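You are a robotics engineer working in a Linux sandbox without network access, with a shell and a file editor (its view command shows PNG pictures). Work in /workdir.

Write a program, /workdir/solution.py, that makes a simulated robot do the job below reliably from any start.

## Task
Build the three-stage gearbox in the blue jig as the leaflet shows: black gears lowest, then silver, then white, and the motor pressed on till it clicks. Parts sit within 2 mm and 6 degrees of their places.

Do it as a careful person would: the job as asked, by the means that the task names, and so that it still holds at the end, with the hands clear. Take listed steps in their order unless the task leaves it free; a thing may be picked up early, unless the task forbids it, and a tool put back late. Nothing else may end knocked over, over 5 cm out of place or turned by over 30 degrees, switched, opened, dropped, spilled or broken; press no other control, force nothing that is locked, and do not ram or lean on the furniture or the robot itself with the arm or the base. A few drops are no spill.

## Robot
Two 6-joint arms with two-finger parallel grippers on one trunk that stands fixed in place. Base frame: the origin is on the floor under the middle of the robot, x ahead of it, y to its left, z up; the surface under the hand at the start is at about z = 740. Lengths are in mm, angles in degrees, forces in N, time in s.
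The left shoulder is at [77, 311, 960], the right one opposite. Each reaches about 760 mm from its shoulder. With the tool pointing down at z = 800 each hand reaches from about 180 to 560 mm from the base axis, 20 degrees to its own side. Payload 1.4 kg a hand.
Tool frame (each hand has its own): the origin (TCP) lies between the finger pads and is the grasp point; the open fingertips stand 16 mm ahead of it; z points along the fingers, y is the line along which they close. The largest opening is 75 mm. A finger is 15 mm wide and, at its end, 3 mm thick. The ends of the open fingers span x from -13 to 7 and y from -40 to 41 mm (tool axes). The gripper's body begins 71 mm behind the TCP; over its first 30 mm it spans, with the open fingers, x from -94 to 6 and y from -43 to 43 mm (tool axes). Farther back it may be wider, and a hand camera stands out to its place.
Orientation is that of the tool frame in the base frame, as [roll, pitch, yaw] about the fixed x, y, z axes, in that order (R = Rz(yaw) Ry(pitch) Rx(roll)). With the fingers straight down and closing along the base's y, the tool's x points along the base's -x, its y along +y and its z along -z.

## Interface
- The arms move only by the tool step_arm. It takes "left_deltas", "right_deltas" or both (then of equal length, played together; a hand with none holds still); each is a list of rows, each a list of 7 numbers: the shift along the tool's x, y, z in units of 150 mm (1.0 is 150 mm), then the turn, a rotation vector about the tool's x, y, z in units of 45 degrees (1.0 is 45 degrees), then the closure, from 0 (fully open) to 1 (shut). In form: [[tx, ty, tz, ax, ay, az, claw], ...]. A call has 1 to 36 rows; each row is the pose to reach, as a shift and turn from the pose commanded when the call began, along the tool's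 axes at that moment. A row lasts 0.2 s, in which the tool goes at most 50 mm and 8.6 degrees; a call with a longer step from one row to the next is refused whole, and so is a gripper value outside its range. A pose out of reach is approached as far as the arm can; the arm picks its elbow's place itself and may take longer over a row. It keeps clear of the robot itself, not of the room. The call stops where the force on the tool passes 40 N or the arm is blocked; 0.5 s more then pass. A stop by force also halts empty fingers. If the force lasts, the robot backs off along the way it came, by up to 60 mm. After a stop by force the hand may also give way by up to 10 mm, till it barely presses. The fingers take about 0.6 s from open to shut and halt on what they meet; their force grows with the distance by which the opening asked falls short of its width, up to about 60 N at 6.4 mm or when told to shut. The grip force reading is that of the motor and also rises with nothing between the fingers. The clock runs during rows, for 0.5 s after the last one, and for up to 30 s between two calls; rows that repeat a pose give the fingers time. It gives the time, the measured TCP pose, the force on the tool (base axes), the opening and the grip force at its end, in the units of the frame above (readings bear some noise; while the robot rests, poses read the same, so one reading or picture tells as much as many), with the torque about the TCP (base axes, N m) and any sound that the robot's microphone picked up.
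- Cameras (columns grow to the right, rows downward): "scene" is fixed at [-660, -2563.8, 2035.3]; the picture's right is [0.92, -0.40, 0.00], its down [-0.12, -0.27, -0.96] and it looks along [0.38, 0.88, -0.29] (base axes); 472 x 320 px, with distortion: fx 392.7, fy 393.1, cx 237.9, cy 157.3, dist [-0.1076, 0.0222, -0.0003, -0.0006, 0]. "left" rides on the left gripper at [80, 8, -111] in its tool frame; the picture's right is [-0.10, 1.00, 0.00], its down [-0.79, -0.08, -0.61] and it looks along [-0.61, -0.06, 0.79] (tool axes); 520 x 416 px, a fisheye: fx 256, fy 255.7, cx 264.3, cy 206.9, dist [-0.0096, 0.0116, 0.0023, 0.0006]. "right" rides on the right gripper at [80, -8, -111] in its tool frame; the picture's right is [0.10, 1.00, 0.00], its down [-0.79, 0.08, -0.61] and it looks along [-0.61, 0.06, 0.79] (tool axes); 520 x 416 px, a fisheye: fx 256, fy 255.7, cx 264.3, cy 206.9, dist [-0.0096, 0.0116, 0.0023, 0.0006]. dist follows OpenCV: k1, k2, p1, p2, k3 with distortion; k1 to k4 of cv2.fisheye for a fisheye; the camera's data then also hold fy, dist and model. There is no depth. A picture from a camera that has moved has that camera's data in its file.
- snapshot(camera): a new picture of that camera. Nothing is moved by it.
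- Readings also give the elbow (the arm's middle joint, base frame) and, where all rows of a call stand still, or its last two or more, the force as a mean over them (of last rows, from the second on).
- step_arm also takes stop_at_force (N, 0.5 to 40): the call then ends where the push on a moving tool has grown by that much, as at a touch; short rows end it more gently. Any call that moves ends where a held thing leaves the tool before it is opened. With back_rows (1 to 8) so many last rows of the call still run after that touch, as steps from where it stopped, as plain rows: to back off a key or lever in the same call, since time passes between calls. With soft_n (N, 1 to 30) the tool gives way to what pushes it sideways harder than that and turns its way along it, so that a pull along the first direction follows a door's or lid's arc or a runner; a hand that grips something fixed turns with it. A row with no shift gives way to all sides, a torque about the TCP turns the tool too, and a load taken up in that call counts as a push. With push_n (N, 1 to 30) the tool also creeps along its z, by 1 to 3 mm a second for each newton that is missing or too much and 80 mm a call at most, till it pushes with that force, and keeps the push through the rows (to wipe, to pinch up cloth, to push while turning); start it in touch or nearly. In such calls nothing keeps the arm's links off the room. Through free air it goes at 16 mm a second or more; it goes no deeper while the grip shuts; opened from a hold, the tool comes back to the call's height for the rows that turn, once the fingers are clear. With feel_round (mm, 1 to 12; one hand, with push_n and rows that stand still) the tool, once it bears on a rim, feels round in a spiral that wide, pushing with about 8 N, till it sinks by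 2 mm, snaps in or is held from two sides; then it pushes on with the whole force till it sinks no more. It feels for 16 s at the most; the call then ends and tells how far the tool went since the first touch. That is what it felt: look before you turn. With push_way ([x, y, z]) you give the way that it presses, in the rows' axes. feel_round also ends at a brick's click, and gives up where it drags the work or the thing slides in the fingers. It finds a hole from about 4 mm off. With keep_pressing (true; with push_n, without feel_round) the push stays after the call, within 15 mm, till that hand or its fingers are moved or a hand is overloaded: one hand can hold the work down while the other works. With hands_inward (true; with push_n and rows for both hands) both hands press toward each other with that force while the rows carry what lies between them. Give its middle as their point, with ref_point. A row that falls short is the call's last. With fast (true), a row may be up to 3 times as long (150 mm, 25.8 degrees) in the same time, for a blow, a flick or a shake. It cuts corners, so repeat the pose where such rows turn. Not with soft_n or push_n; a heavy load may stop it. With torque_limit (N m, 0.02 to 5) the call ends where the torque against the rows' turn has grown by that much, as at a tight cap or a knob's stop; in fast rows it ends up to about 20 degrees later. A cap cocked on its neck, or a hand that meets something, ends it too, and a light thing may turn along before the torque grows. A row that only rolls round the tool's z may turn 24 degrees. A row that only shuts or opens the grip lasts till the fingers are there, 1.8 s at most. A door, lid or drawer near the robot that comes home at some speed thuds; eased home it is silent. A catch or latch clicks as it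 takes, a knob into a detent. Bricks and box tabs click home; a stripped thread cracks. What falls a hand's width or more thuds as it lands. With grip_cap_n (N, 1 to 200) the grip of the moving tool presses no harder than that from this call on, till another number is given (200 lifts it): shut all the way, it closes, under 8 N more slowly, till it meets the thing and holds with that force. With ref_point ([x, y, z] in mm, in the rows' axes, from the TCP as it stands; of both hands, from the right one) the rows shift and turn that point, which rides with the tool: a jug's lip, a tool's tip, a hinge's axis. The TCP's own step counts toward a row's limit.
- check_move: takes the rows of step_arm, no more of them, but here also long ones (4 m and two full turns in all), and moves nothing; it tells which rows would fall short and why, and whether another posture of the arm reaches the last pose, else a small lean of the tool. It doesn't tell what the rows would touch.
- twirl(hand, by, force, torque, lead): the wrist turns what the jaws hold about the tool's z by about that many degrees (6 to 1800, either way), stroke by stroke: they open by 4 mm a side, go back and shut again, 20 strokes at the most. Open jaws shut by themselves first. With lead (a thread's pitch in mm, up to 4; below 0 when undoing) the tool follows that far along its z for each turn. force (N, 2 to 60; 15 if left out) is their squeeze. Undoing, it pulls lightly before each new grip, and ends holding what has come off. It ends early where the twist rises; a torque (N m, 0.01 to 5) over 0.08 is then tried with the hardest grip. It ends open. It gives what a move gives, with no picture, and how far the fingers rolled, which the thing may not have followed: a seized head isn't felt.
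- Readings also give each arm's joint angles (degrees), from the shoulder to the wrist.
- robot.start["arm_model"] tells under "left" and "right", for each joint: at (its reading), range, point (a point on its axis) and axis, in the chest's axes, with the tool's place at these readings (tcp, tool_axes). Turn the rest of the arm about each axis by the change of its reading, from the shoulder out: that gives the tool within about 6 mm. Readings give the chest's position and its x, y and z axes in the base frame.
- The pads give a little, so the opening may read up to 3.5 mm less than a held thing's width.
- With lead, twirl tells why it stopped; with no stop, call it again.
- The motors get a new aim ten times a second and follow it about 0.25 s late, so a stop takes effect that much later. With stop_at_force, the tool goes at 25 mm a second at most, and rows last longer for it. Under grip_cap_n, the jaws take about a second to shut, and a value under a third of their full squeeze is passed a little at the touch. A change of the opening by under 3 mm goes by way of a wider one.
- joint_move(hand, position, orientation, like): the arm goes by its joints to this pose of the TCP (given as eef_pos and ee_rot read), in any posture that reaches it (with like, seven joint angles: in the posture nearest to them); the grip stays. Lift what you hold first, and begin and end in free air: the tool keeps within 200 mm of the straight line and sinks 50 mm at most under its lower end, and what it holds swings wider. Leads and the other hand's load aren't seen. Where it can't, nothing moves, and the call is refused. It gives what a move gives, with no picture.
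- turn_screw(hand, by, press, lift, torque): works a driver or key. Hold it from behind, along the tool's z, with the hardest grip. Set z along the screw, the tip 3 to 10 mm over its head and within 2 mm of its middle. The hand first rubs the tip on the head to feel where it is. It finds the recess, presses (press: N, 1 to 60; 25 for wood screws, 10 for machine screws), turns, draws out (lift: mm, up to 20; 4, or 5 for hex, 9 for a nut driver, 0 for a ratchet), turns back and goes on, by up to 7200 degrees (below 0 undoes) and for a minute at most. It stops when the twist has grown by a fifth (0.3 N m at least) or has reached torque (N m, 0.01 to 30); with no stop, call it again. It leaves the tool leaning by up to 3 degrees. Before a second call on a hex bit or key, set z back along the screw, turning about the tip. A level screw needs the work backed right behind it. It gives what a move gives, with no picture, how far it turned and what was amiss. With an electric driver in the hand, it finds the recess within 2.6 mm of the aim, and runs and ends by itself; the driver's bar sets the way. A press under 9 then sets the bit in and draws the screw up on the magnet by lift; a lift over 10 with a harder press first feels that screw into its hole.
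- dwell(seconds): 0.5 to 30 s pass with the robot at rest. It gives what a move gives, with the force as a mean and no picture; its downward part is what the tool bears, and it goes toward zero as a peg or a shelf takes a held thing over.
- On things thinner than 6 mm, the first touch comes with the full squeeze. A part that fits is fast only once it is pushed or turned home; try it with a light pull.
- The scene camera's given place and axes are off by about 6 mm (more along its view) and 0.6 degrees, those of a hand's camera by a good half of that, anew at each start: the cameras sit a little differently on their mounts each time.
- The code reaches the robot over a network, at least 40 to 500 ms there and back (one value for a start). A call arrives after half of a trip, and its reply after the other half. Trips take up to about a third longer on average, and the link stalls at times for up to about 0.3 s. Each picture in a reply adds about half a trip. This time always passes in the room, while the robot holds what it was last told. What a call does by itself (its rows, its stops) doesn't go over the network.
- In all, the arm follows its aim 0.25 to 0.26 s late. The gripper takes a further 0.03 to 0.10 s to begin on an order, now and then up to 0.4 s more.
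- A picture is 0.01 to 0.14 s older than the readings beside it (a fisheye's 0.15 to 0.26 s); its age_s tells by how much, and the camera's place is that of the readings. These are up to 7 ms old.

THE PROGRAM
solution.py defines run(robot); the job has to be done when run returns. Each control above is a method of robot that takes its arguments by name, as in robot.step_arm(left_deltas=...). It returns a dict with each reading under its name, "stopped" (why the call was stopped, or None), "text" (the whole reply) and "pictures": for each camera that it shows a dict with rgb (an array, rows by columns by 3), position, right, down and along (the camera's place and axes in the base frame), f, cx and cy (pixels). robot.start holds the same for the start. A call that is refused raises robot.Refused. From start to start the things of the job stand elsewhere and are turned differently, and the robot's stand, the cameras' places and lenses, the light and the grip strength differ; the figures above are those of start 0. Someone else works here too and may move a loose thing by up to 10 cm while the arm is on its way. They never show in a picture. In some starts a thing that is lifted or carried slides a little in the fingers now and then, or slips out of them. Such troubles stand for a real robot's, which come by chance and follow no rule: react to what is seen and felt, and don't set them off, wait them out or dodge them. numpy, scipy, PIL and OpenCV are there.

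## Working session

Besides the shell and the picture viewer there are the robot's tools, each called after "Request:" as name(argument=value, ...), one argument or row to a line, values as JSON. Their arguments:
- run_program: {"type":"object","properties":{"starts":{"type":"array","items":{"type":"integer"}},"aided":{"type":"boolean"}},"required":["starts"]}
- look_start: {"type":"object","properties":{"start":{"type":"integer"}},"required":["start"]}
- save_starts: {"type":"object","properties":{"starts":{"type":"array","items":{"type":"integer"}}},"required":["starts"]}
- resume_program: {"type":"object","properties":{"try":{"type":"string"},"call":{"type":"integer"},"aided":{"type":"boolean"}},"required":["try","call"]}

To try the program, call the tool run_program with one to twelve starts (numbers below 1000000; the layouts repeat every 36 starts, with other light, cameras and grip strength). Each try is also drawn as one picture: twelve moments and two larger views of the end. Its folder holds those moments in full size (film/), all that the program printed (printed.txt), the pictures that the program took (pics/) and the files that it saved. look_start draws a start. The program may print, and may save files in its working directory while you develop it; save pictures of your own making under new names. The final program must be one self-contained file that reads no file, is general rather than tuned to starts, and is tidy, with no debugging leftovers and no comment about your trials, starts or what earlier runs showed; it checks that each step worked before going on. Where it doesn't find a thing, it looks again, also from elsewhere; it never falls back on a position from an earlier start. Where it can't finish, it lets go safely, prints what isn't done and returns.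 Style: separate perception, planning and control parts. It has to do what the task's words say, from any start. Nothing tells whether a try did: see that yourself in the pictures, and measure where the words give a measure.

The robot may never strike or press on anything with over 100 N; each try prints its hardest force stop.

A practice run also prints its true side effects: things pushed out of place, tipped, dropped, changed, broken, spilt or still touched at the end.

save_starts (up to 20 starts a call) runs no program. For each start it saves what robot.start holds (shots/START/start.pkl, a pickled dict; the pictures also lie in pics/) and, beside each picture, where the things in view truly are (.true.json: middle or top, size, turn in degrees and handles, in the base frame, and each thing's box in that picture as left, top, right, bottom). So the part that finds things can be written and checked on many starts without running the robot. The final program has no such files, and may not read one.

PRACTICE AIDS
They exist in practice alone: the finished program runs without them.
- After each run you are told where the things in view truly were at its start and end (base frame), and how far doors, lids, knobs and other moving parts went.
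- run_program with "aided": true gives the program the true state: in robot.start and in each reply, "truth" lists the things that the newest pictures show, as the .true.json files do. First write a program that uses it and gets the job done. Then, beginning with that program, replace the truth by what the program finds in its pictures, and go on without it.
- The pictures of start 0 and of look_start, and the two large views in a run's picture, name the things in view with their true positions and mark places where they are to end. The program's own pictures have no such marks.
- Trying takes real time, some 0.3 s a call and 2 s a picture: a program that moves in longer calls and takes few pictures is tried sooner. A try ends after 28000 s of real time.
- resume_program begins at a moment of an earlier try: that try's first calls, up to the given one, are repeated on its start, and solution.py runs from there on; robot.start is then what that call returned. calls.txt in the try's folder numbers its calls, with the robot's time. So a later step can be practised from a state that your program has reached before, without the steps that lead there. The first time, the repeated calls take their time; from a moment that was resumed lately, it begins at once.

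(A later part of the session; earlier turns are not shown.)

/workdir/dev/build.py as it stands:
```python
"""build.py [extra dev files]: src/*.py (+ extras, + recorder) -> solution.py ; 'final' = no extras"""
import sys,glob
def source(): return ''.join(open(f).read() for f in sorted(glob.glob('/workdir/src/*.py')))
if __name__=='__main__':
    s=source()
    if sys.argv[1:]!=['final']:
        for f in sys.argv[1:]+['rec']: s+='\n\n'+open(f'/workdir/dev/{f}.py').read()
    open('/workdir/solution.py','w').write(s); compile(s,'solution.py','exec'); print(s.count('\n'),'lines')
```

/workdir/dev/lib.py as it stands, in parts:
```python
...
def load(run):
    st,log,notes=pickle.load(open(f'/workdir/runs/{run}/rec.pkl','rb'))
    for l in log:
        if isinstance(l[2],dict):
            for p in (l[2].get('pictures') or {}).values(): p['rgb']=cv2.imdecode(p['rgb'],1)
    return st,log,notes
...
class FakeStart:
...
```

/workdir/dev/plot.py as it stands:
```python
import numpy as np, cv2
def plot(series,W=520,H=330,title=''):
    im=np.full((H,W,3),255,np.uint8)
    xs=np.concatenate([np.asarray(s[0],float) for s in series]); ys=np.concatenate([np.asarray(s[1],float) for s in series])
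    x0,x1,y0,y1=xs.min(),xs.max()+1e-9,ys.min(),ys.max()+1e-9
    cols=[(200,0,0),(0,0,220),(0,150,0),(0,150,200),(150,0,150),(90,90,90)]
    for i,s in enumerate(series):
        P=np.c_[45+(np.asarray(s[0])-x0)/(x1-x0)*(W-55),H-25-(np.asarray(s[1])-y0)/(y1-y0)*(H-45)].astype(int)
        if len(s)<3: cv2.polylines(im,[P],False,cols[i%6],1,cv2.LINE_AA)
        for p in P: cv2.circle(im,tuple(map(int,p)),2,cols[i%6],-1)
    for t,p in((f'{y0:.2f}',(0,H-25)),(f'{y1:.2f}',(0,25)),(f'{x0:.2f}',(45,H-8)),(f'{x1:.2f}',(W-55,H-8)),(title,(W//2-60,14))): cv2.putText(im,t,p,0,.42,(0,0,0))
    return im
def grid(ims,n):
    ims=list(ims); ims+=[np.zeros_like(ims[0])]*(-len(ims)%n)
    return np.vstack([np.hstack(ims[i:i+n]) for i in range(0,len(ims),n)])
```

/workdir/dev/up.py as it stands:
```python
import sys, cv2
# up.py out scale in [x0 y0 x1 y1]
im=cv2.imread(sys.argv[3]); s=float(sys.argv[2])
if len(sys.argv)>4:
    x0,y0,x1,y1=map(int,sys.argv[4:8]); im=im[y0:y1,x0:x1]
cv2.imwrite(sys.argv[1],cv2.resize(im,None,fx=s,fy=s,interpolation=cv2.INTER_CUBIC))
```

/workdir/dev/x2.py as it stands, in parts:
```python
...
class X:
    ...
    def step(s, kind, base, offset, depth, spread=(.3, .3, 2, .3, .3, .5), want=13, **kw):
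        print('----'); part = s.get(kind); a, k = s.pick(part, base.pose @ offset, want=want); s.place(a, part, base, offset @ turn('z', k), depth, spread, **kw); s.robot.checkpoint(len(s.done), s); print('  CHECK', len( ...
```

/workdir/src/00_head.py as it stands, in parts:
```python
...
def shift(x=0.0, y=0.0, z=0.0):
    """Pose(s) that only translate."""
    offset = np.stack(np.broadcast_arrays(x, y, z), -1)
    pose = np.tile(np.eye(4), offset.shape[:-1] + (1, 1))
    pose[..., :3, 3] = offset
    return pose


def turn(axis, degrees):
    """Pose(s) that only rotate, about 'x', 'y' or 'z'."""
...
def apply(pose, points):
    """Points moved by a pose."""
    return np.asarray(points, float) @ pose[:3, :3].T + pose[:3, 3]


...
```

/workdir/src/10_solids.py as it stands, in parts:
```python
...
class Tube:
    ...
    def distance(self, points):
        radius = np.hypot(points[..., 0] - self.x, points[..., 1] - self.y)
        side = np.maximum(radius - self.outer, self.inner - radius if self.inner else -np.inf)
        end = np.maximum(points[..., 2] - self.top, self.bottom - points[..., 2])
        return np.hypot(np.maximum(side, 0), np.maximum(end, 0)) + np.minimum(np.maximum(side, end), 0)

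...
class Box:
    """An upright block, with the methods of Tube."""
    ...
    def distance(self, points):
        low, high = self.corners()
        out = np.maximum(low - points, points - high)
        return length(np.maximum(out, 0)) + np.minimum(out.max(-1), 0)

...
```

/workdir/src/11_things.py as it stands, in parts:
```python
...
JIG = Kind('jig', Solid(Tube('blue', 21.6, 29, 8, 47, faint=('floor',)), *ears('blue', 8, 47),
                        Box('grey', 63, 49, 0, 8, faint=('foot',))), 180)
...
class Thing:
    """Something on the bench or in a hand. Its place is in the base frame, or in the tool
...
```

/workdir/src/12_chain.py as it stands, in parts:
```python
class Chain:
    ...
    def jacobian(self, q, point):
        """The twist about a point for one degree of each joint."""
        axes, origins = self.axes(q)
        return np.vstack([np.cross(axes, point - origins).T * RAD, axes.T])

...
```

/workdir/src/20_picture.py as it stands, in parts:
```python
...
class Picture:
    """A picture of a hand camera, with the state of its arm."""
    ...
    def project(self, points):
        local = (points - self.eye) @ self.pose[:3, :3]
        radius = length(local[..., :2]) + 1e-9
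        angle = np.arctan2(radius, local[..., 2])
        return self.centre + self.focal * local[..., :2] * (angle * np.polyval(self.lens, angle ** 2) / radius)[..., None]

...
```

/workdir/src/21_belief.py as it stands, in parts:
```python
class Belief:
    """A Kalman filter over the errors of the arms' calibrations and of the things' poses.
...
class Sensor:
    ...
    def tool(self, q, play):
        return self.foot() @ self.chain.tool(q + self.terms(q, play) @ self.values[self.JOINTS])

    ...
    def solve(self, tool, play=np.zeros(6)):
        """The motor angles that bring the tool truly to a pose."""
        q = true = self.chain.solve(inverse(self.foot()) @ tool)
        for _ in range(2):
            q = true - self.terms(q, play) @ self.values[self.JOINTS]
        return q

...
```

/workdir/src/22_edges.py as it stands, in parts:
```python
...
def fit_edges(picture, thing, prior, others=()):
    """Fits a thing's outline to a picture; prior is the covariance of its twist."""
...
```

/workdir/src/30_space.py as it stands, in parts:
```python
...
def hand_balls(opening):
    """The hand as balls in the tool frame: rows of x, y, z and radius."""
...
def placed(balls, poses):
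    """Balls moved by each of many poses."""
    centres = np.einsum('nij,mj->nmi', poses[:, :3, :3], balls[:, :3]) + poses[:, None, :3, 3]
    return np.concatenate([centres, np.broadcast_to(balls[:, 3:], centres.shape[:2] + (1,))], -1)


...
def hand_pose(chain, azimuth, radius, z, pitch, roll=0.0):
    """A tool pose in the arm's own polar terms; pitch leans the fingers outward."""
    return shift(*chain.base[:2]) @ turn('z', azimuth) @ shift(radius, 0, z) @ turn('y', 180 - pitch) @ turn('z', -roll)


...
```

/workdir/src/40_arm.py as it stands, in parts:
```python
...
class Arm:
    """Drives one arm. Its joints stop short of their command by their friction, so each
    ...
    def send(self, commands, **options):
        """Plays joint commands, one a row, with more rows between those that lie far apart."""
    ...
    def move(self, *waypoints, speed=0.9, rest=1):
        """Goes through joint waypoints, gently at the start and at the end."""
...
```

```bash
cd /workdir/dev
cat > v4.py <<'EOF'
from lib import *
st,log,notes=load('019_start14'); st0=load('013_start14')[0]
import copy
B=Belief(); a=Arm(FakeStart(st0),'right',B); a.sensor.values=[n for n in load('013_start14')[2] if n['tag']=='cal'][-1]['values'].copy(); a.sensor.values[36:]=0
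jig=Thing(JIG,shift(476.4,-149.5,740)@turn('z',90)); prior=np.diag([2,2,2,.1,.1,.3])**2; ref=None; last=None
for _,j,cmd,q,i in notes:
    p=Picture(log[i][2]['pictures']['right'],a.sensor,np.zeros(6),75); f=fit_edges(p,jig,prior)
    m=apply(f.pose,[0,0,40]); u=p.project(m)
    if j!=last: ref=m; last=j; q0=p.q.copy(); print('joint',j)
    # pixel motion per degree of joint j
    Jc=a.chain.jacobian(p.q,ref)[:3,j]; d=p.project(ref-Jc)-p.project(ref); e=u-p.project(ref)
    print('  cmd-q %5.2f  q %6.2f  true-q %6.2f'%((cmd-p.q)[j],(p.q-q0)[j],e@d/(d@d)), (p.q-q0).round(1))
EOF
python3 v4.py
```

```text
joint 0
  cmd-q  0.46  q   0.00  true-q   0.00 [0. 0. 0. 0. 0. 0.]
  cmd-q  0.45  q   0.01  true-q  -0.00 [ 0.  0. -0. -0.  0.  0.]
  cmd-q  0.25  q   0.02  true-q  -0.00 [ 0.   0.  -0.1 -0.   0.   0. ]
  cmd-q  0.21  q  -0.15  true-q   0.16 [-0.1  0.2 -0.4 -0.   0.  -0. ]
  cmd-q  0.12  q  -0.26  true-q   0.28 [-0.3  0.2 -0.4 -0.3  0.   0. ]
  cmd-q -0.05  q  -0.29  true-q   0.30 [-0.3  0.2 -0.4 -0.3  0.   0. ]
  cmd-q -0.22  q  -0.32  true-q   0.33 [-0.3  0.2 -0.4 -0.3  0.   0. ]
  cmd-q -0.40  q  -0.33  true-q   0.35 [-0.3  0.2 -0.4 -0.3  0.1  0. ]
  cmd-q -0.50  q  -0.43  true-q   0.36 [-0.4  0.3 -0.4 -0.3  0.1  0. ]
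  cmd-q -0.30  q  -0.43  true-q   0.34 [-0.4  0.3 -0.5 -0.3  0.1  0. ]
  cmd-q -0.16  q  -0.38  true-q   0.28 [-0.4  0.3 -0.5 -0.3  0.1  0. ]
  cmd-q -0.08  q  -0.26  true-q   0.15 [-0.3  0.4 -0.6 -0.3  0.1  0. ]
  cmd-q  0.06  q  -0.19  true-q   0.09 [-0.2  0.4 -0.6 -0.3  0.1  0. ]
  cmd-q  0.19  q  -0.13  true-q   0.03 [-0.1  0.3 -0.6 -0.3  0.1  0. ]
  cmd-q  0.36  q  -0.09  true-q  -0.00 [-0.1  0.3 -0.6 -0.3  0.1  0. ]
  cmd-q  0.40  q   0.07  true-q  -0.01 [ 0.1  0.4 -0.6 -0.3  0.1  0.1]
joint 3
  cmd-q  1.26  q   0.00  true-q   0.00 [0. 0. 0. 0. 0. 0.]
  cmd-q  0.75  q   0.11  true-q   0.07 [ 0.   0.  -0.   0.1  0.  -0. ]
  cmd-q  0.28  q   0.18  true-q   0.14 [ 0.   0.1 -0.1  0.2  0.1 -0. ]
  cmd-q -0.01  q   0.16  true-q   0.14 [ 0.   0.  -0.1  0.2  0.1 -0. ]
  cmd-q -0.31  q   0.17  true-q   0.17 [ 0.   0.1 -0.2  0.2  0.1 -0. ]
  cmd-q -0.60  q   0.16  true-q   0.15 [ 0.   0.1 -0.2  0.2  0.1  0. ]
  cmd-q -0.49  q  -0.26  true-q   0.16 [ 0.1  0.1 -0.2 -0.3  0.1  0. ]
  cmd-q -0.09  q  -0.25  true-q   0.15 [ 0.1  0.1 -0.2 -0.3  0.1  0. ]
  cmd-q  0.29  q  -0.23  true-q   0.15 [ 0.1  0.1 -0.2 -0.2  0.1  0. ]
  cmd-q  0.58  q  -0.23  true-q   0.14 [ 0.1  0.1 -0.2 -0.2  0.2  0. ]
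  cmd-q  0.67  q  -0.02  true-q   0.07 [ 0.1  0.1 -0.1 -0.   0.2  0. ]
  cmd-q  0.43  q   0.52  true-q   0.12 [ 0.1  0.1 -0.1  0.5  0.2  0. ]
  cmd-q  0.72  q   0.53  true-q   0.14 [ 0.1  0.1 -0.2  0.5  0.2  0. ]
joint 4
  cmd-q  0.43  q   0.00  true-q   0.00 [0. 0. 0. 0. 0. 0.]
  cmd-q  0.11  q  -0.08  true-q   0.10 [-0.1  0.  -0.1  0.3 -0.1 -0. ]
  cmd-q -0.29  q  -0.08  true-q   0.18 [-0.   0.  -0.1  0.3 -0.1 -0. ]
  cmd-q -0.50  q  -0.17  true-q   0.26 [-0.   0.  -0.1  0.3 -0.2 -0. ]
  cmd-q -0.80  q  -0.17  true-q   0.33 [ 0.   0.  -0.1  0.3 -0.2  0. ]
  cmd-q -0.60  q  -0.67  true-q   0.38 [ 0.1  0.1 -0.2  0.3 -0.7  0. ]
  cmd-q -0.90  q  -0.67  true-q   0.39 [ 0.1  0.1 -0.2  0.3 -0.7  0. ]
  cmd-q -0.49  q  -0.68  true-q   0.37 [ 0.1  0.1 -0.2  0.3 -0.7  0. ]
  cmd-q -0.17  q  -0.60  true-q   0.22 [ 0.1  0.1 -0.2  0.3 -0.6  0. ]
  cmd-q  0.12  q  -0.60  true-q   0.12 [ 0.   0.1 -0.1  0.3 -0.6  0. ]
  cmd-q  0.43  q  -0.60  true-q  -0.01 [-0.   0.1 -0.   0.3 -0.6 -0. ]
  cmd-q  0.64  q  -0.52  true-q   0.05 [ 0.   0.1 -0.1  0.3 -0.5 -0. ]
  cmd-q  0.64  q  -0.21  true-q   0.03 [ 0.   0.1 -0.1  0.2 -0.2 -0. ]
joint 1
  cmd-q -1.23  q   0.00  true-q   0.00 [0. 0. 0. 0. 0. 0.]
  cmd-q -0.32  q   0.08  true-q  -0.02 [ 0.   0.1  0.2 -0.  -0.  -0. ]
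  cmd-q  0.65  q   0.12  true-q  -0.07 [ 0.1  0.1  0.3 -0.   0.   0. ]
  cmd-q  1.17  q   0.20  true-q  -0.12 [ 0.1  0.2  0.2 -0.   0.1  0. ]
  cmd-q  1.69  q   0.28  true-q  -0.14 [ 0.1  0.3  0.3 -0.1  0.1  0. ]
  cmd-q  1.32  q   1.25  true-q  -0.14 [ 0.1  1.3  0.3 -0.   0.1  0. ]
  cmd-q  0.34  q   1.23  true-q  -0.09 [ 0.1  1.2  0.3 -0.   0.1  0. ]
  cmd-q -0.63  q   1.20  true-q  -0.04 [ 0.1  1.2  0.3 -0.   0.2  0. ]
  cmd-q -1.20  q   1.17  true-q  -0.01 [ 0.1  1.2  0.2 -0.   0.1  0. ]
  cmd-q -1.68  q   1.05  true-q   0.01 [ 0.   1.   0.3 -0.   0.1 -0. ]
  cmd-q -1.97  q   0.74  true-q   0.05 [ 0.1  0.7  0.2 -0.   0.1  0. ]
```

```bash
cd /workdir/dev; cat > v5.py <<'EOF'
from lib import *
from scipy.optimize import minimize
st,log,notes=pickle.load(open('/workdir/runs/018_start14/rec.pkl','rb')); st0=pickle.load(open('/workdir/runs/013_start14/rec.pkl','rb'))[0]; a=Arm(FakeStart(st0),'right',Belief())
T=np.array([n[1] for n in notes]); bad=np.array(['every row' not in n[2] for n in notes]); q=a.chain.solve(T)
balls=placed(hand_balls(75),T); print(balls.shape)
def gap(x):
    front,side,top=x[:3]; d=Box('',front,side,-1000,top).distance(balls[...,:3])-balls[...,3]
    return d.min(1)
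best=[]
for front in range(150,215,4):
  for side in range(400,560,20):
    for top in range(820,900,6): best.append((((gap((front,side,top))<0)!=bad).sum(),front,side,top))
print(sorted(best)[:10]); x=sorted(best)[0][1:]; g=gap(x)
for i in np.where((g<0)!=bad)[0]: print(bad[i],g[i].round(),T[i,:3,3].round(),q[i].round())
EOF
python3 v5.py; python3 up.py 2>/dev/null | head -2
```

```text
(260, 304, 4)
[(np.int64(10), 150, 440, 850), (np.int64(10), 150, 440, 856), (np.int64(12), 150, 420, 850), (np.int64(12), 150, 420, 856), (np.int64(13), 150, 440, 844), (np.int64(13), 150, 440, 862), (np.int64(13), 150, 460, 850), (np.int64(13), 150, 460, 856), (np.int64(13), 154, 440, 850), (np.int64(13), 158, 440, 850)]
True 10.0 [ 197. -332.  796.] [-10. -11. 147.  37.  -4. -29.]
True 3.0 [199. 167. 790.] [75. 56. 51. 70. 20. 81.]
True 3.0 [251. -17. 796.] [ 60.  24. 106.  41.  21.  66.]
True 11.0 [ 197. -335.  788.] [-15.  -9. 147.  32.   1.   4.]
True 3.0 [215. 136. 771.] [ 69.  53.  60.  69.  10. 106.]
True 6.0 [276. -99. 754.] [ 43.  23. 122.  19.   5.  16.]
True 16.0 [ 307. -269.  791.] [  7.   0. 142.  10.  -0.  -1.]
True 1.0 [ 190. -138.  764.] [ 32.  18. 132.  34. -10.  68.]
True 9.0 [ 296. -271.  787.] [  4.  -1. 145.   8.  -8. -15.]
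True 0.0 [ 219. -351.  785.] [-23.   0. 141.  34.   4.  36.]
```

```bash
cd /workdir
cat > dev/y.py <<'EOF'
def run(robot):
    B = Belief(); a = Arm(robot, 'right', B); rng = np.random.default_rng(int(abs(robot.start['right_eef_pos'][0]) * 10))
    D = np.array([1, 1, 1, -1, 1, 1.]); F = a.FRICTION; U = np.array([.5, 1.1, 1.2, .6, .6, .6])
    for mode in rng.permutation(6):
        a.move(a.chain.solve(hand_pose(a.chain, rng.uniform(10, 35), rng.uniform(400, 500), 900, rng.uniform(10, 25), rng.uniform(-60, 60)))); q0 = a.q.copy()
        scale, ramp = [(1, [1]), (1, [.45, .8, 1]), (1.6, [1]), (1.6, [.45, .8, 1]), (1.6, [.3, .6, .8, .93, 1]), (2.5, [.4, .75, .93, 1])][mode]
        for n in range(14):
            m = np.array([1, 1, 1, 1, 1, 1.]) if n >= 10 else np.array([0, 1, 0, 1, 1, 1.]) if n >= 6 else np.array([0, 0, 0, 1, 1, 1.])
            goal = np.where(m, q0 + rng.uniform(-.3, .3, 6), a.q); start = goal - m * D * U * scale; before = a.q.copy()
            a.send([start - m * D * F] * 2 + [start + m * D * F + (goal - start) * t for t in [*ramp, 1]])
            robot.notes.append(('nudge', mode, m, a.q - goal, before, a.command.copy(), a.q.copy()))
    for n in range(24):
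        a.move(a.chain.solve(hand_pose(a.chain, rng.uniform(10, 35), rng.uniform(400, 500), 865, rng.uniform(10, 25), rng.uniform(-60, 60)))) if n % 4 == 0 else a.move(a.q - step, speed=.2)
        m = np.array([0, 0, 0, 1, 1, 1.]); start = a.q - m * D * U; a.send([start - m * D * F] * 2 + [start + m * D * F + m * D * U * t for t in (.45, .8, 1, 1)])
        T0 = a.chain.tool(a.q); J = a.chain.jacobian(a.q, T0[:3, 3]); depth = rng.choice([6, 12]); step = np.zeros(6); step[[1, 3]] = np.linalg.lstsq(J[:3, [1, 3]], [0, 0, -depth], rcond=None)[0]
        k = rng.choice([2, 4, 7]); q = a.q.copy(); d = np.sign(step); ts = 1 - (1 - np.arange(1, k + 1) / k) ** 1.5
        a.send([q + d * F] + [q + d * F + step * t for t in [*ts, 1]])
        e = a.chain.tool(a.q)[:3, 3] - T0[:3, 3] + (0, 0, depth); robot.notes.append(('down', depth, k, turn('z', -q[0])[:3, :3] @ e, a.q - q - step, step))
EOF
python3 dev/build.py y
```

```text
998 lines
```

Request:
run_program(
  starts=[0,1,2,3],
)

```text
start 0: the program ran to its end; ended at 293 s after 162 calls; force stops 0; side effects: none; picture: runs/020_start0/film.png
truly, at the start (base frame, mm): gear cover middle [681.0, 350.0, 759.0], turned 10.0 degrees; ball bearing middle [493.0, -419.0, 744.0], turned 112.0 degrees; output spindle middle [394.0, 206.0, 776.0], turned 76.0 degrees; black planet gear middle [488.0, 138.0, 751.0], turned 33.0 degrees; black planet gear middle [643.0, -184.0, 745.0], turned -140.0 degrees; black planet gear middle [518.0, -230.0, 749.0], turned -10.0 degrees; black ring gear middle [332.0, -68.0, 752.0], turned 169.0 degrees; planet carrier middle [469.0, 322.0, 758.0], turned 57.0 degrees; silver planet gear middle [627.0, -2.0, 745.0], turned 75.0 degrees; silver planet gear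 middle [314.0, -152.0, 745.0], turned -64.0 degrees; silver planet gear middle [394.0, -184.0, 745.0], turned 106.0 degrees; silver ring gear middle [349.0, -376.0, 750.0], turned -75.0 degrees; planet carrier middle [569.0, 277.0, 758.0], turned -47.0 degrees; white planet gear middle [460.0, 93.0, 745.0], turned -136.0 degrees; white planet gear middle [519.0, -353.0, 745.0], turned -23.0 degrees; white planet gear middle [342.0, -220.0, 745.0], turned 42.0 degrees
truly, at the end (base frame, mm): gear cover middle [681.0, 350.0, 759.0], turned 10.0 degrees; ball bearing middle [493.0, -419.0, 744.0], turned 112.0 degrees; output spindle middle [394.0, 206.0, 776.0], turned 76.0 degrees; black planet gear middle [488.0, 138.0, 751.0], turned 33.0 degrees; black planet gear middle [643.0, -184.0, 745.0], turned -140.0 degrees; black planet gear middle [518.0, -230.0, 749.0], turned -10.0 degrees; black ring gear middle [332.0, -68.0, 752.0], turned 169.0 degrees; planet carrier middle [469.0, 322.0, 758.0], turned 57.0 degrees; silver planet gear middle [627.0, -2.0, 745.0], turned 75.0 degrees; silver planet gear middle [314.0, -152.0, 745.0], turned -64.0 degrees; silver planet gear middle [394.0, -184.0, 745.0], turned 106.0 degrees; silver ring gear middle [349.0, -376.0, 750.0], turned -75.0 degrees; planet carrier middle [569.0, 277.0, 758.0], turned -47.0 degrees; white planet gear middle [460.0, 93.0, 745.0], turned -136.0 degrees; white planet gear middle [519.0, -353.0, 745.0], turned -23.0 degrees; white planet gear middle [342.0, -220.0, 745.0], turned 42.0 degrees
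calls 162 pics 0 real 233 cpu 1

start 1: the program ran to its end; ended at 300 s after 162 calls; force stops 0; side effects: none; picture: runs/020_start1/film.png
truly, at the start (base frame, mm): gear cover middle [627.0, 133.0, 759.0], turned -158.0 degrees; ball bearing middle [523.0, -516.0, 744.0], turned 47.0 degrees; output spindle middle [366.0, -279.0, 770.0], turned -82.0 degrees; black planet gear middle [616.0, -576.0, 745.0], turned 17.0 degrees; black planet gear middle [323.0, -488.0, 745.0], turned -7.0 degrees; black planet gear middle [326.0, -106.0, 745.0], turned -70.0 degrees; black ring gear middle [525.0, -60.0, 752.0], turned -37.0 degrees; planet carrier middle [445.0, 52.0, 758.0], turned 68.0 degrees; silver planet gear middle [367.0, -377.0, 745.0], turned -117.0 degrees; silver planet gear middle [284.0, -633.0, 745.0], turned -141.0 degrees; silver planet gear middle [381.0, -598.0, 745.0], turned 176.0 degrees; silver ring gear middle [277.0, -337.0, 750.0], turned -33.0 degrees; planet carrier middle [343.0, 55.0, 758.0], turned -60.0 degrees; white planet gear middle [305.0, -212.0, 745.0], turned 161.0 degrees; white planet gear middle [268.0, -108.0, 745.0], turned -157.0 degrees; white planet gear middle [452.0, -502.0, 745.0], turned -58.0 degrees
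truly, at the end (base frame, mm): gear cover middle [627.0, 133.0, 759.0], turned -158.0 degrees; ball bearing middle [523.0, -516.0, 744.0], turned 47.0 degrees; output spindle middle [366.0, -279.0, 770.0], turned -82.0 degrees; black planet gear middle [616.0, -576.0, 745.0], turned 17.0 degrees; black planet gear middle [323.0, -488.0, 745.0], turned -7.0 degrees; black planet gear middle [326.0, -106.0, 745.0], turned -70.0 degrees; black ring gear middle [525.0, -60.0, 752.0], turned -37.0 degrees; planet carrier middle [445.0, 52.0, 758.0], turned 68.0 degrees; silver planet gear middle [367.0, -377.0, 745.0], turned -117.0 degrees; silver planet gear middle [284.0, -633.0, 745.0], turned -141.0 degrees; silver planet gear middle [381.0, -598.0, 745.0], turned 176.0 degrees; silver ring gear middle [277.0, -337.0, 750.0], turned -33.0 degrees; planet carrier middle [343.0, 55.0, 758.0], turned -60.0 degrees; white planet gear middle [305.0, -212.0, 745.0], turned 161.0 degrees; white planet gear middle [268.0, -108.0, 745.0], turned -157.0 degrees; white planet gear middle [452.0, -502.0, 745.0], turned -58.0 degrees
calls 162 pics 0 real 266 cpu 1

start 2: the program ran to its end; ended at 317 s after 162 calls; force stops 0; side effects: none; picture: runs/020_start2/film.png
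truly, at the start (base frame, mm): gear cover middle [482.0, 138.0, 765.0], turned -62.0 degrees; ball bearing middle [478.0, -451.0, 744.0], turned -31.0 degrees; output spindle middle [576.0, -126.0, 770.0], turned -139.0 degrees; black planet gear middle [568.0, -55.0, 745.0], turned -127.0 degrees; black planet gear middle [662.0, -532.0, 745.0], turned -28.0 degrees; black planet gear middle [661.0, -305.0, 745.0], turned -30.0 degrees; black ring gear middle [307.0, -173.0, 752.0], turned 10.0 degrees; planet carrier middle [324.0, -3.0, 752.0], turned -31.0 degrees; silver planet gear middle [655.0, -482.0, 745.0], turned -86.0 degrees; silver planet gear middle [516.0, -593.0, 745.0], turned -112.0 degrees; silver planet gear middle [524.0, -549.0, 745.0], turned 11.0 degrees; silver ring gear middle [388.0, -479.0, 750.0], turned -47.0 degrees; planet carrier middle [308.0, 111.0, 752.0], turned -50.0 degrees; white planet gear middle [319.0, -349.0, 745.0], turned -159.0 degrees; white planet gear middle [390.0, -23.0, 745.0], turned -154.0 degrees; white planet gear middle [423.0, -194.0, 745.0], turned 32.0 degrees
truly, at the end (base frame, mm): gear cover middle [482.0, 138.0, 765.0], turned -62.0 degrees; ball bearing middle [478.0, -451.0, 744.0], turned -31.0 degrees; output spindle middle [576.0, -126.0, 770.0], turned -139.0 degrees; black planet gear middle [568.0, -55.0, 745.0], turned -127.0 degrees; black planet gear middle [662.0, -532.0, 745.0], turned -28.0 degrees; black planet gear middle [661.0, -305.0, 745.0], turned -30.0 degrees; black ring gear middle [307.0, -173.0, 752.0], turned 10.0 degrees; planet carrier middle [324.0, -3.0, 752.0], turned -31.0 degrees; silver planet gear middle [655.0, -482.0, 745.0], turned -86.0 degrees;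 silver planet gear middle [516.0, -593.0, 745.0], turned -112.0 degrees; silver planet gear middle [524.0, -549.0, 745.0], turned 11.0 degrees; silver ring gear middle [388.0, -479.0, 750.0], turned -47.0 degrees; planet carrier middle [308.0, 111.0, 752.0], turned -50.0 degrees; white planet gear middle [319.0, -349.0, 745.0], turned -159.0 degrees; white planet gear middle [390.0, -23.0, 745.0], turned -154.0 degrees; white planet gear middle [423.0, -194.0, 745.0], turned 32.0 degrees
calls 162 pics 0 real 256 cpu 1

start 3: the program ran to its end; ended at 310 s after 162 calls; force stops 0; side effects: none; picture: runs/020_start3/film.png
truly, at the start (base frame, mm): gear cover middle [511.0, 215.0, 765.0], turned -72.0 degrees; ball bearing middle [538.0, -448.0, 744.0], turned -117.0 degrees; output spindle middle [539.0, 109.0, 770.0], turned 105.0 degrees; black planet gear middle [477.0, -90.0, 745.0], turned 11.0 degrees; black planet gear middle [518.0, -185.0, 749.0], turned -43.0 degrees; black planet gear middle [618.0, -9.0, 745.0], turned -67.0 degrees; black ring gear middle [400.0, 19.0, 752.0], turned -135.0 degrees; planet carrier middle [554.0, 351.0, 758.0], turned -137.0 degrees; silver planet gear middle [673.0, -421.0, 745.0], turned -73.0 degrees; silver planet gear middle [464.0, -253.0, 745.0], turned -166.0 degrees; silver planet gear middle [630.0, -91.0, 745.0], turned 142.0 degrees; silver ring gear middle [418.0, -477.0, 750.0], turned -107.0 degrees; planet carrier middle [373.0, 333.0, 752.0], turned 40.0 degrees; white planet gear middle [406.0, -195.0, 745.0], turned -12.0 degrees; white planet gear middle [667.0, -371.0, 745.0], turned -162.0 degrees; white planet gear middle [552.0, -401.0, 745.0], turned 47.0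 degrees
truly, at the end (base frame, mm): gear cover middle [511.0, 215.0, 765.0], turned -72.0 degrees; ball bearing middle [538.0, -448.0, 744.0], turned -117.0 degrees; output spindle middle [539.0, 109.0, 770.0], turned 105.0 degrees; black planet gear middle [477.0, -90.0, 745.0], turned 11.0 degrees; black planet gear middle [518.0, -185.0, 749.0], turned -43.0 degrees; black planet gear middle [618.0, -9.0, 745.0], turned -67.0 degrees; black ring gear middle [400.0, 19.0, 752.0], turned -135.0 degrees; planet carrier middle [554.0, 351.0, 758.0], turned -137.0 degrees; silver planet gear middle [673.0, -421.0, 745.0], turned -73.0 degrees; silver planet gear middle [464.0, -253.0, 745.0], turned -166.0 degrees; silver planet gear middle [630.0, -91.0, 745.0], turned 142.0 degrees; silver ring gear middle [418.0, -477.0, 750.0], turned -107.0 degrees; planet carrier middle [373.0, 333.0, 752.0], turned 40.0 degrees; white planet gear middle [406.0, -195.0, 745.0], turned -12.0 degrees; white planet gear middle [667.0, -371.0, 745.0], turned -162.0 degrees; white planet gear middle [552.0, -401.0, 745.0], turned 47.0 degrees
calls 162 pics 0 real 251 cpu 1
```

```bash
cd /workdir/dev; cat > v6.py <<'EOF'
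from lib import *
N=[pickle.load(open(f,'rb'))[2] for f in sorted(glob.glob('/workdir/runs/020_*/rec.pkl'))]
for mode in range(6):
    out=[]
    for grp in (3,4,6):
        E=np.array([[n[3] for n in notes if n[0]=='nudge' and n[1]==mode and n[2].sum()==grp] for notes in N])
        out.append(E); 
        print(mode,grp,'mean',E.mean((0,1)),'between',E.mean(1).std(0),'within',np.sqrt(E.var(1,ddof=1).mean(0)))
for depth in (6,12):
    for k in (2,4,7):
        L=[n for notes in N for n in notes if n[0]=='down' and n[1]==depth and n[2]==k]; E=np.array([n[3] for n in L]); Q=np.array([n[4] for n in L])
        print(depth,k,len(L),E.mean(0),E.std(0),Q.mean(0),Q.std(0))
EOF
python3 v6.py
```

```text
0 3 mean [-0.17 -0.01  0.31  0.33 -0.12  0.03] between [0.26 0.03 0.52 0.16 0.08 0.33] within [0.05 0.05 0.14 0.28 0.1  0.12]
0 4 mean [-0.15 -0.41  0.6   0.21 -0.02  0.1 ] between [0.33 0.93 0.91 0.25 0.08 0.26] within [0.07 0.22 0.23 0.19 0.12 0.15]
0 6 mean [-0.17 -0.2   0.6  -0.   -0.05  0.04] between [0.38 0.88 1.05 0.23 0.14 0.35] within [0.19 0.28 0.36 0.2  0.07 0.17]
1 3 mean [-1.03 -0.23  0.57 -1.41 -1.91  1.46] between [1.59 0.4  0.93 3.09 3.15 2.09] within [0.54 0.33 0.54 1.57 0.75 1.36]
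1 4 mean [ 0.18  0.23 -0.    0.35 -0.89 -0.14] between [0.46 0.86 0.17 0.38 1.3  0.82] within [0.23 0.19 0.39 0.61 0.11 0.54]
1 6 mean [ 0.82 -1.06  0.62  0.07  0.5   0.02] between [1.7  1.44 0.47 0.27 1.01 0.64] within [5.64 0.47 2.49 5.44 5.01 4.51]
2 3 mean [ 0.15  0.   -0.01  0.47 -0.41 -0.03] between [0.51 0.01 0.11 0.34 0.29 0.53] within [0.36 0.15 0.44 1.89 0.37 1.49]
2 4 mean [-0.1   0.14  0.49 -0.76 -0.52  0.85] between [0.31 0.67 0.65 2.07 0.54 1.38] within [0.21 0.31 0.47 1.07 0.16 0.72]
2 6 mean [ 1.56  0.37  1.26 -0.35 -0.39  0.76] between [2.93 0.67 1.78 1.62 0.46 0.96] within [0.38 0.39 0.58 2.06 0.32 1.64]
3 3 mean [-0.13 -0.01  0.26  0.25 -0.12  0.09] between [0.22 0.01 0.47 0.24 0.04 0.39] within [0.08 0.02 0.19 0.22 0.13 0.1 ]
3 4 mean [-0.13 -0.43  0.43  0.06 -0.13  0.02] between [0.19 0.67 0.58 0.21 0.07 0.44] within [0.06 0.19 0.18 0.28 0.11 0.14]
3 6 mean [-0.16 -0.31  0.46  0.28 -0.12  0.16] between [0.23 0.65 0.78 0.1  0.05 0.44] within [0.12 0.16 0.24 0.14 0.11 0.15]
4 3 mean [-0.13 -0.01  0.25  0.17 -0.2   0.05] between [0.21 0.01 0.45 0.16 0.07 0.4 ] within [0.06 0.04 0.1  0.2  0.13 0.08]
4 4 mean [-0.11 -0.39  0.38 -0.02 -0.19  0.05] between [0.17 0.7  0.63 0.12 0.09 0.36] within [0.05 0.2  0.22 0.17 0.07 0.12]
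4 6 mean [-0.19 -0.33  0.6   0.05 -0.1   0.18] between [0.22 0.62 0.7  0.15 0.1  0.43] within [0.07 0.16 0.18 0.13 0.1  0.09]
5 3 mean [-0.36 -1.5   3.59 -2.13 -1.67  5.81] between [0.38 2.42 4.75 3.71 2.59 9.87] within [2.79 1.55 3.14 0.36 2.55 2.57]
5 4 mean [ -0.14 -10.01   0.87  -2.36  -3.39   7.06] between [ 0.25 16.12  1.28  3.6   5.4  12.09] within [0.16 1.35 0.24 0.27 0.45 0.39]
5 6 mean [ -4.37 -10.92   1.7   -0.78   1.84   3.17] between [ 7.13 18.13  1.67  1.05  3.55  5.24] within [0.17 0.32 0.7  0.28 0.2  0.14]
6 2 19 [-4.56 -1.03  2.59] [9.13 4.73 7.98] [-0.56 -0.75  0.7   0.02 -0.69  1.07] [1.19 1.52 2.64 1.16 1.27 2.99]
6 4 17 [-2.62  1.31  2.28] [8.74 3.72 5.82] [ 0.07 -0.9   0.61  0.21 -0.1   1.53] [0.61 1.89 1.46 1.08 0.6  4.68]
6 7 16 [-6.12  2.81  1.7 ] [12.18  9.65  6.81] [ 0.53 -0.67  0.77  0.9  -0.34  3.11] [3.25 1.92 2.76 2.91 0.63 7.85]
12 2 16 [-1.19  1.58  3.73] [ 2.13  2.23 12.15] [-0.05 -0.8   0.17  0.16 -0.63  0.01] [0.2  1.82 0.44 0.45 0.99 0.21]
12 4 12 [-7.17 -0.57  4.88] [9.25 2.09 8.71] [-0.38 -0.57  0.03  1.5  -0.49  0.6 ] [0.8  1.77 0.58 2.01 0.95 2.28]
12 7 16 [-2.94  1.09  1.1 ] [ 6.11  4.27 10.85] [-0.25  0.6  -1.13  1.24 -0.96  0.14] [0.81 3.72 5.08 3.52 1.7  0.33]
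```

```bash
cd /workdir/dev; cat > v6.py <<'EOF'
from lib import *
N=[]
for f in sorted(glob.glob('/workdir/runs/020_*/rec.pkl')):
    st,log,notes=pickle.load(open(f,'rb')); bad=[(i,x[:170]) for i,l in enumerate(log) for x in l[2]['text'].split('\n') if 'reach' in x or 'stopped' in x]; print(f,len(bad),bad[:2])
    N.append(notes)
    print('   lags',[np.abs(n[5]-n[6]).max().round(1) for n in notes if n[0]=='nudge'][::7])
pickle.dump(N,open('n20.pkl','wb'))
EOF
python3 v6.py
```

```text
/workdir/runs/020_start0/rec.pkl 0 []
   lags [np.float64(0.9), np.float64(1.3), np.float64(1.0), np.float64(1.0), np.float64(0.8), np.float64(0.9), np.float64(0.7), np.float64(1.0), np.float64(1.0), np.float64(0.9), np.float64(1.0), np.float64(1.4)]
/workdir/runs/020_start1/rec.pkl 32 [(45, 'right hand out of reach, approached as far as the arm can: row 11 (row 11: the arm would meet the other arm; short by 13.0 mm and 7.0 degrees)'), (50, "right hand out of reach, approached as far as the arm can: row 3 (row 3: the arm would meet the robot's body; short by 18.0 mm and 2.0 degrees)")]
   lags [np.float64(1.0), np.float64(1.5), np.float64(1.3), np.float64(1.6), np.float64(0.8), np.float64(1.2), np.float64(16.3), np.float64(40.6), np.float64(10.4), np.float64(3.5), np.float64(2.6), np.float64(2.4)]
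/workdir/runs/020_start2/rec.pkl 9 [(0, 'right hand out of reach, approached as far as the arm can: row 12 (row 12: the arm would meet the other arm; short by 8.0 mm and 2.0 degrees)'), (102, 'right hand out of reach, approached as far as the arm can: row 15 (row 15: the arm would meet the other arm; short by 11.0 mm and 4.0 degrees)')]
   lags [np.float64(1.8), np.float64(2.3), np.float64(1.3), np.float64(2.9), np.float64(1.4), np.float64(2.1), np.float64(1.4), np.float64(3.4), np.float64(1.4), np.float64(2.9), np.float64(3.7), np.float64(3.4)]
/workdir/runs/020_start3/rec.pkl 0 []
   lags [np.float64(0.9), np.float64(1.3), np.float64(0.6), np.float64(1.1), np.float64(1.1), np.float64(1.5), np.float64(0.9), np.float64(1.2), np.float64(1.1), np.float64(1.4), np.float64(0.9), np.float64(1.2)]
```

```bash
cd /workdir; wc -l src/*.py dev/*.py; ls runs | tail -30
```

```text
    94 src/00_head.py
   132 src/10_solids.py
   111 src/11_things.py
    73 src/12_chain.py
    63 src/20_picture.py
   126 src/21_belief.py
    91 src/22_edges.py
    57 src/24_bench.py
    57 src/30_space.py
   134 src/40_arm.py
    11 dev/a2.py
    28 dev/a3.py
    38 dev/arm.py
    11 dev/b1.py
    45 dev/b2.py
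    30 dev/base.py
     8 dev/build.py
    27 dev/c1.py
    14 dev/c2.py
    14 dev/c3.py
     8 dev/c4.py
    17 dev/c5.py
    32 dev/c6.py
    23 dev/c7.py
    28 dev/c8.py
    17 dev/cam.py
    11 dev/e1.py
    30 dev/e2.py
    25 dev/e3.py
    59 dev/e4.py
    23 dev/e5.py
   114 dev/edge.py
    18 dev/g1.py
    26 dev/g2.py
     5 dev/g3.py
    22 dev/g4.py
    36 dev/g5.py
    44 dev/g6.py
     6 dev/gfit.py
    13 dev/k1.py
    31 dev/kin.py
    61 dev/lib.py
    15 dev/plot.py
    38 dev/rec.py
     4 dev/sh.py
    10 dev/sheet.py
     9 dev/truth.py
     6 dev/up.py
     7 dev/v1.py
    10 dev/v2.py
     6 dev/v3.py
    12 dev/v4.py
    14 dev/v5.py
     7 dev/v6.py
    36 dev/x1.py
    94 dev/x2.py
    18 dev/y.py
  2099 total
010_start0
010_start1
010_start36
010_start37
011_start0
011_start1
011_start5
012_start10
012_start14
012_start16
012_start17
012_start18
012_start2
012_start20
012_start22
012_start3
012_start4
012_start7
012_start8
013_start14
014_start14
015_start14
016_start14
017_start14
018_start14
019_start14
020_start0
020_start1
020_start2
020_start3
```

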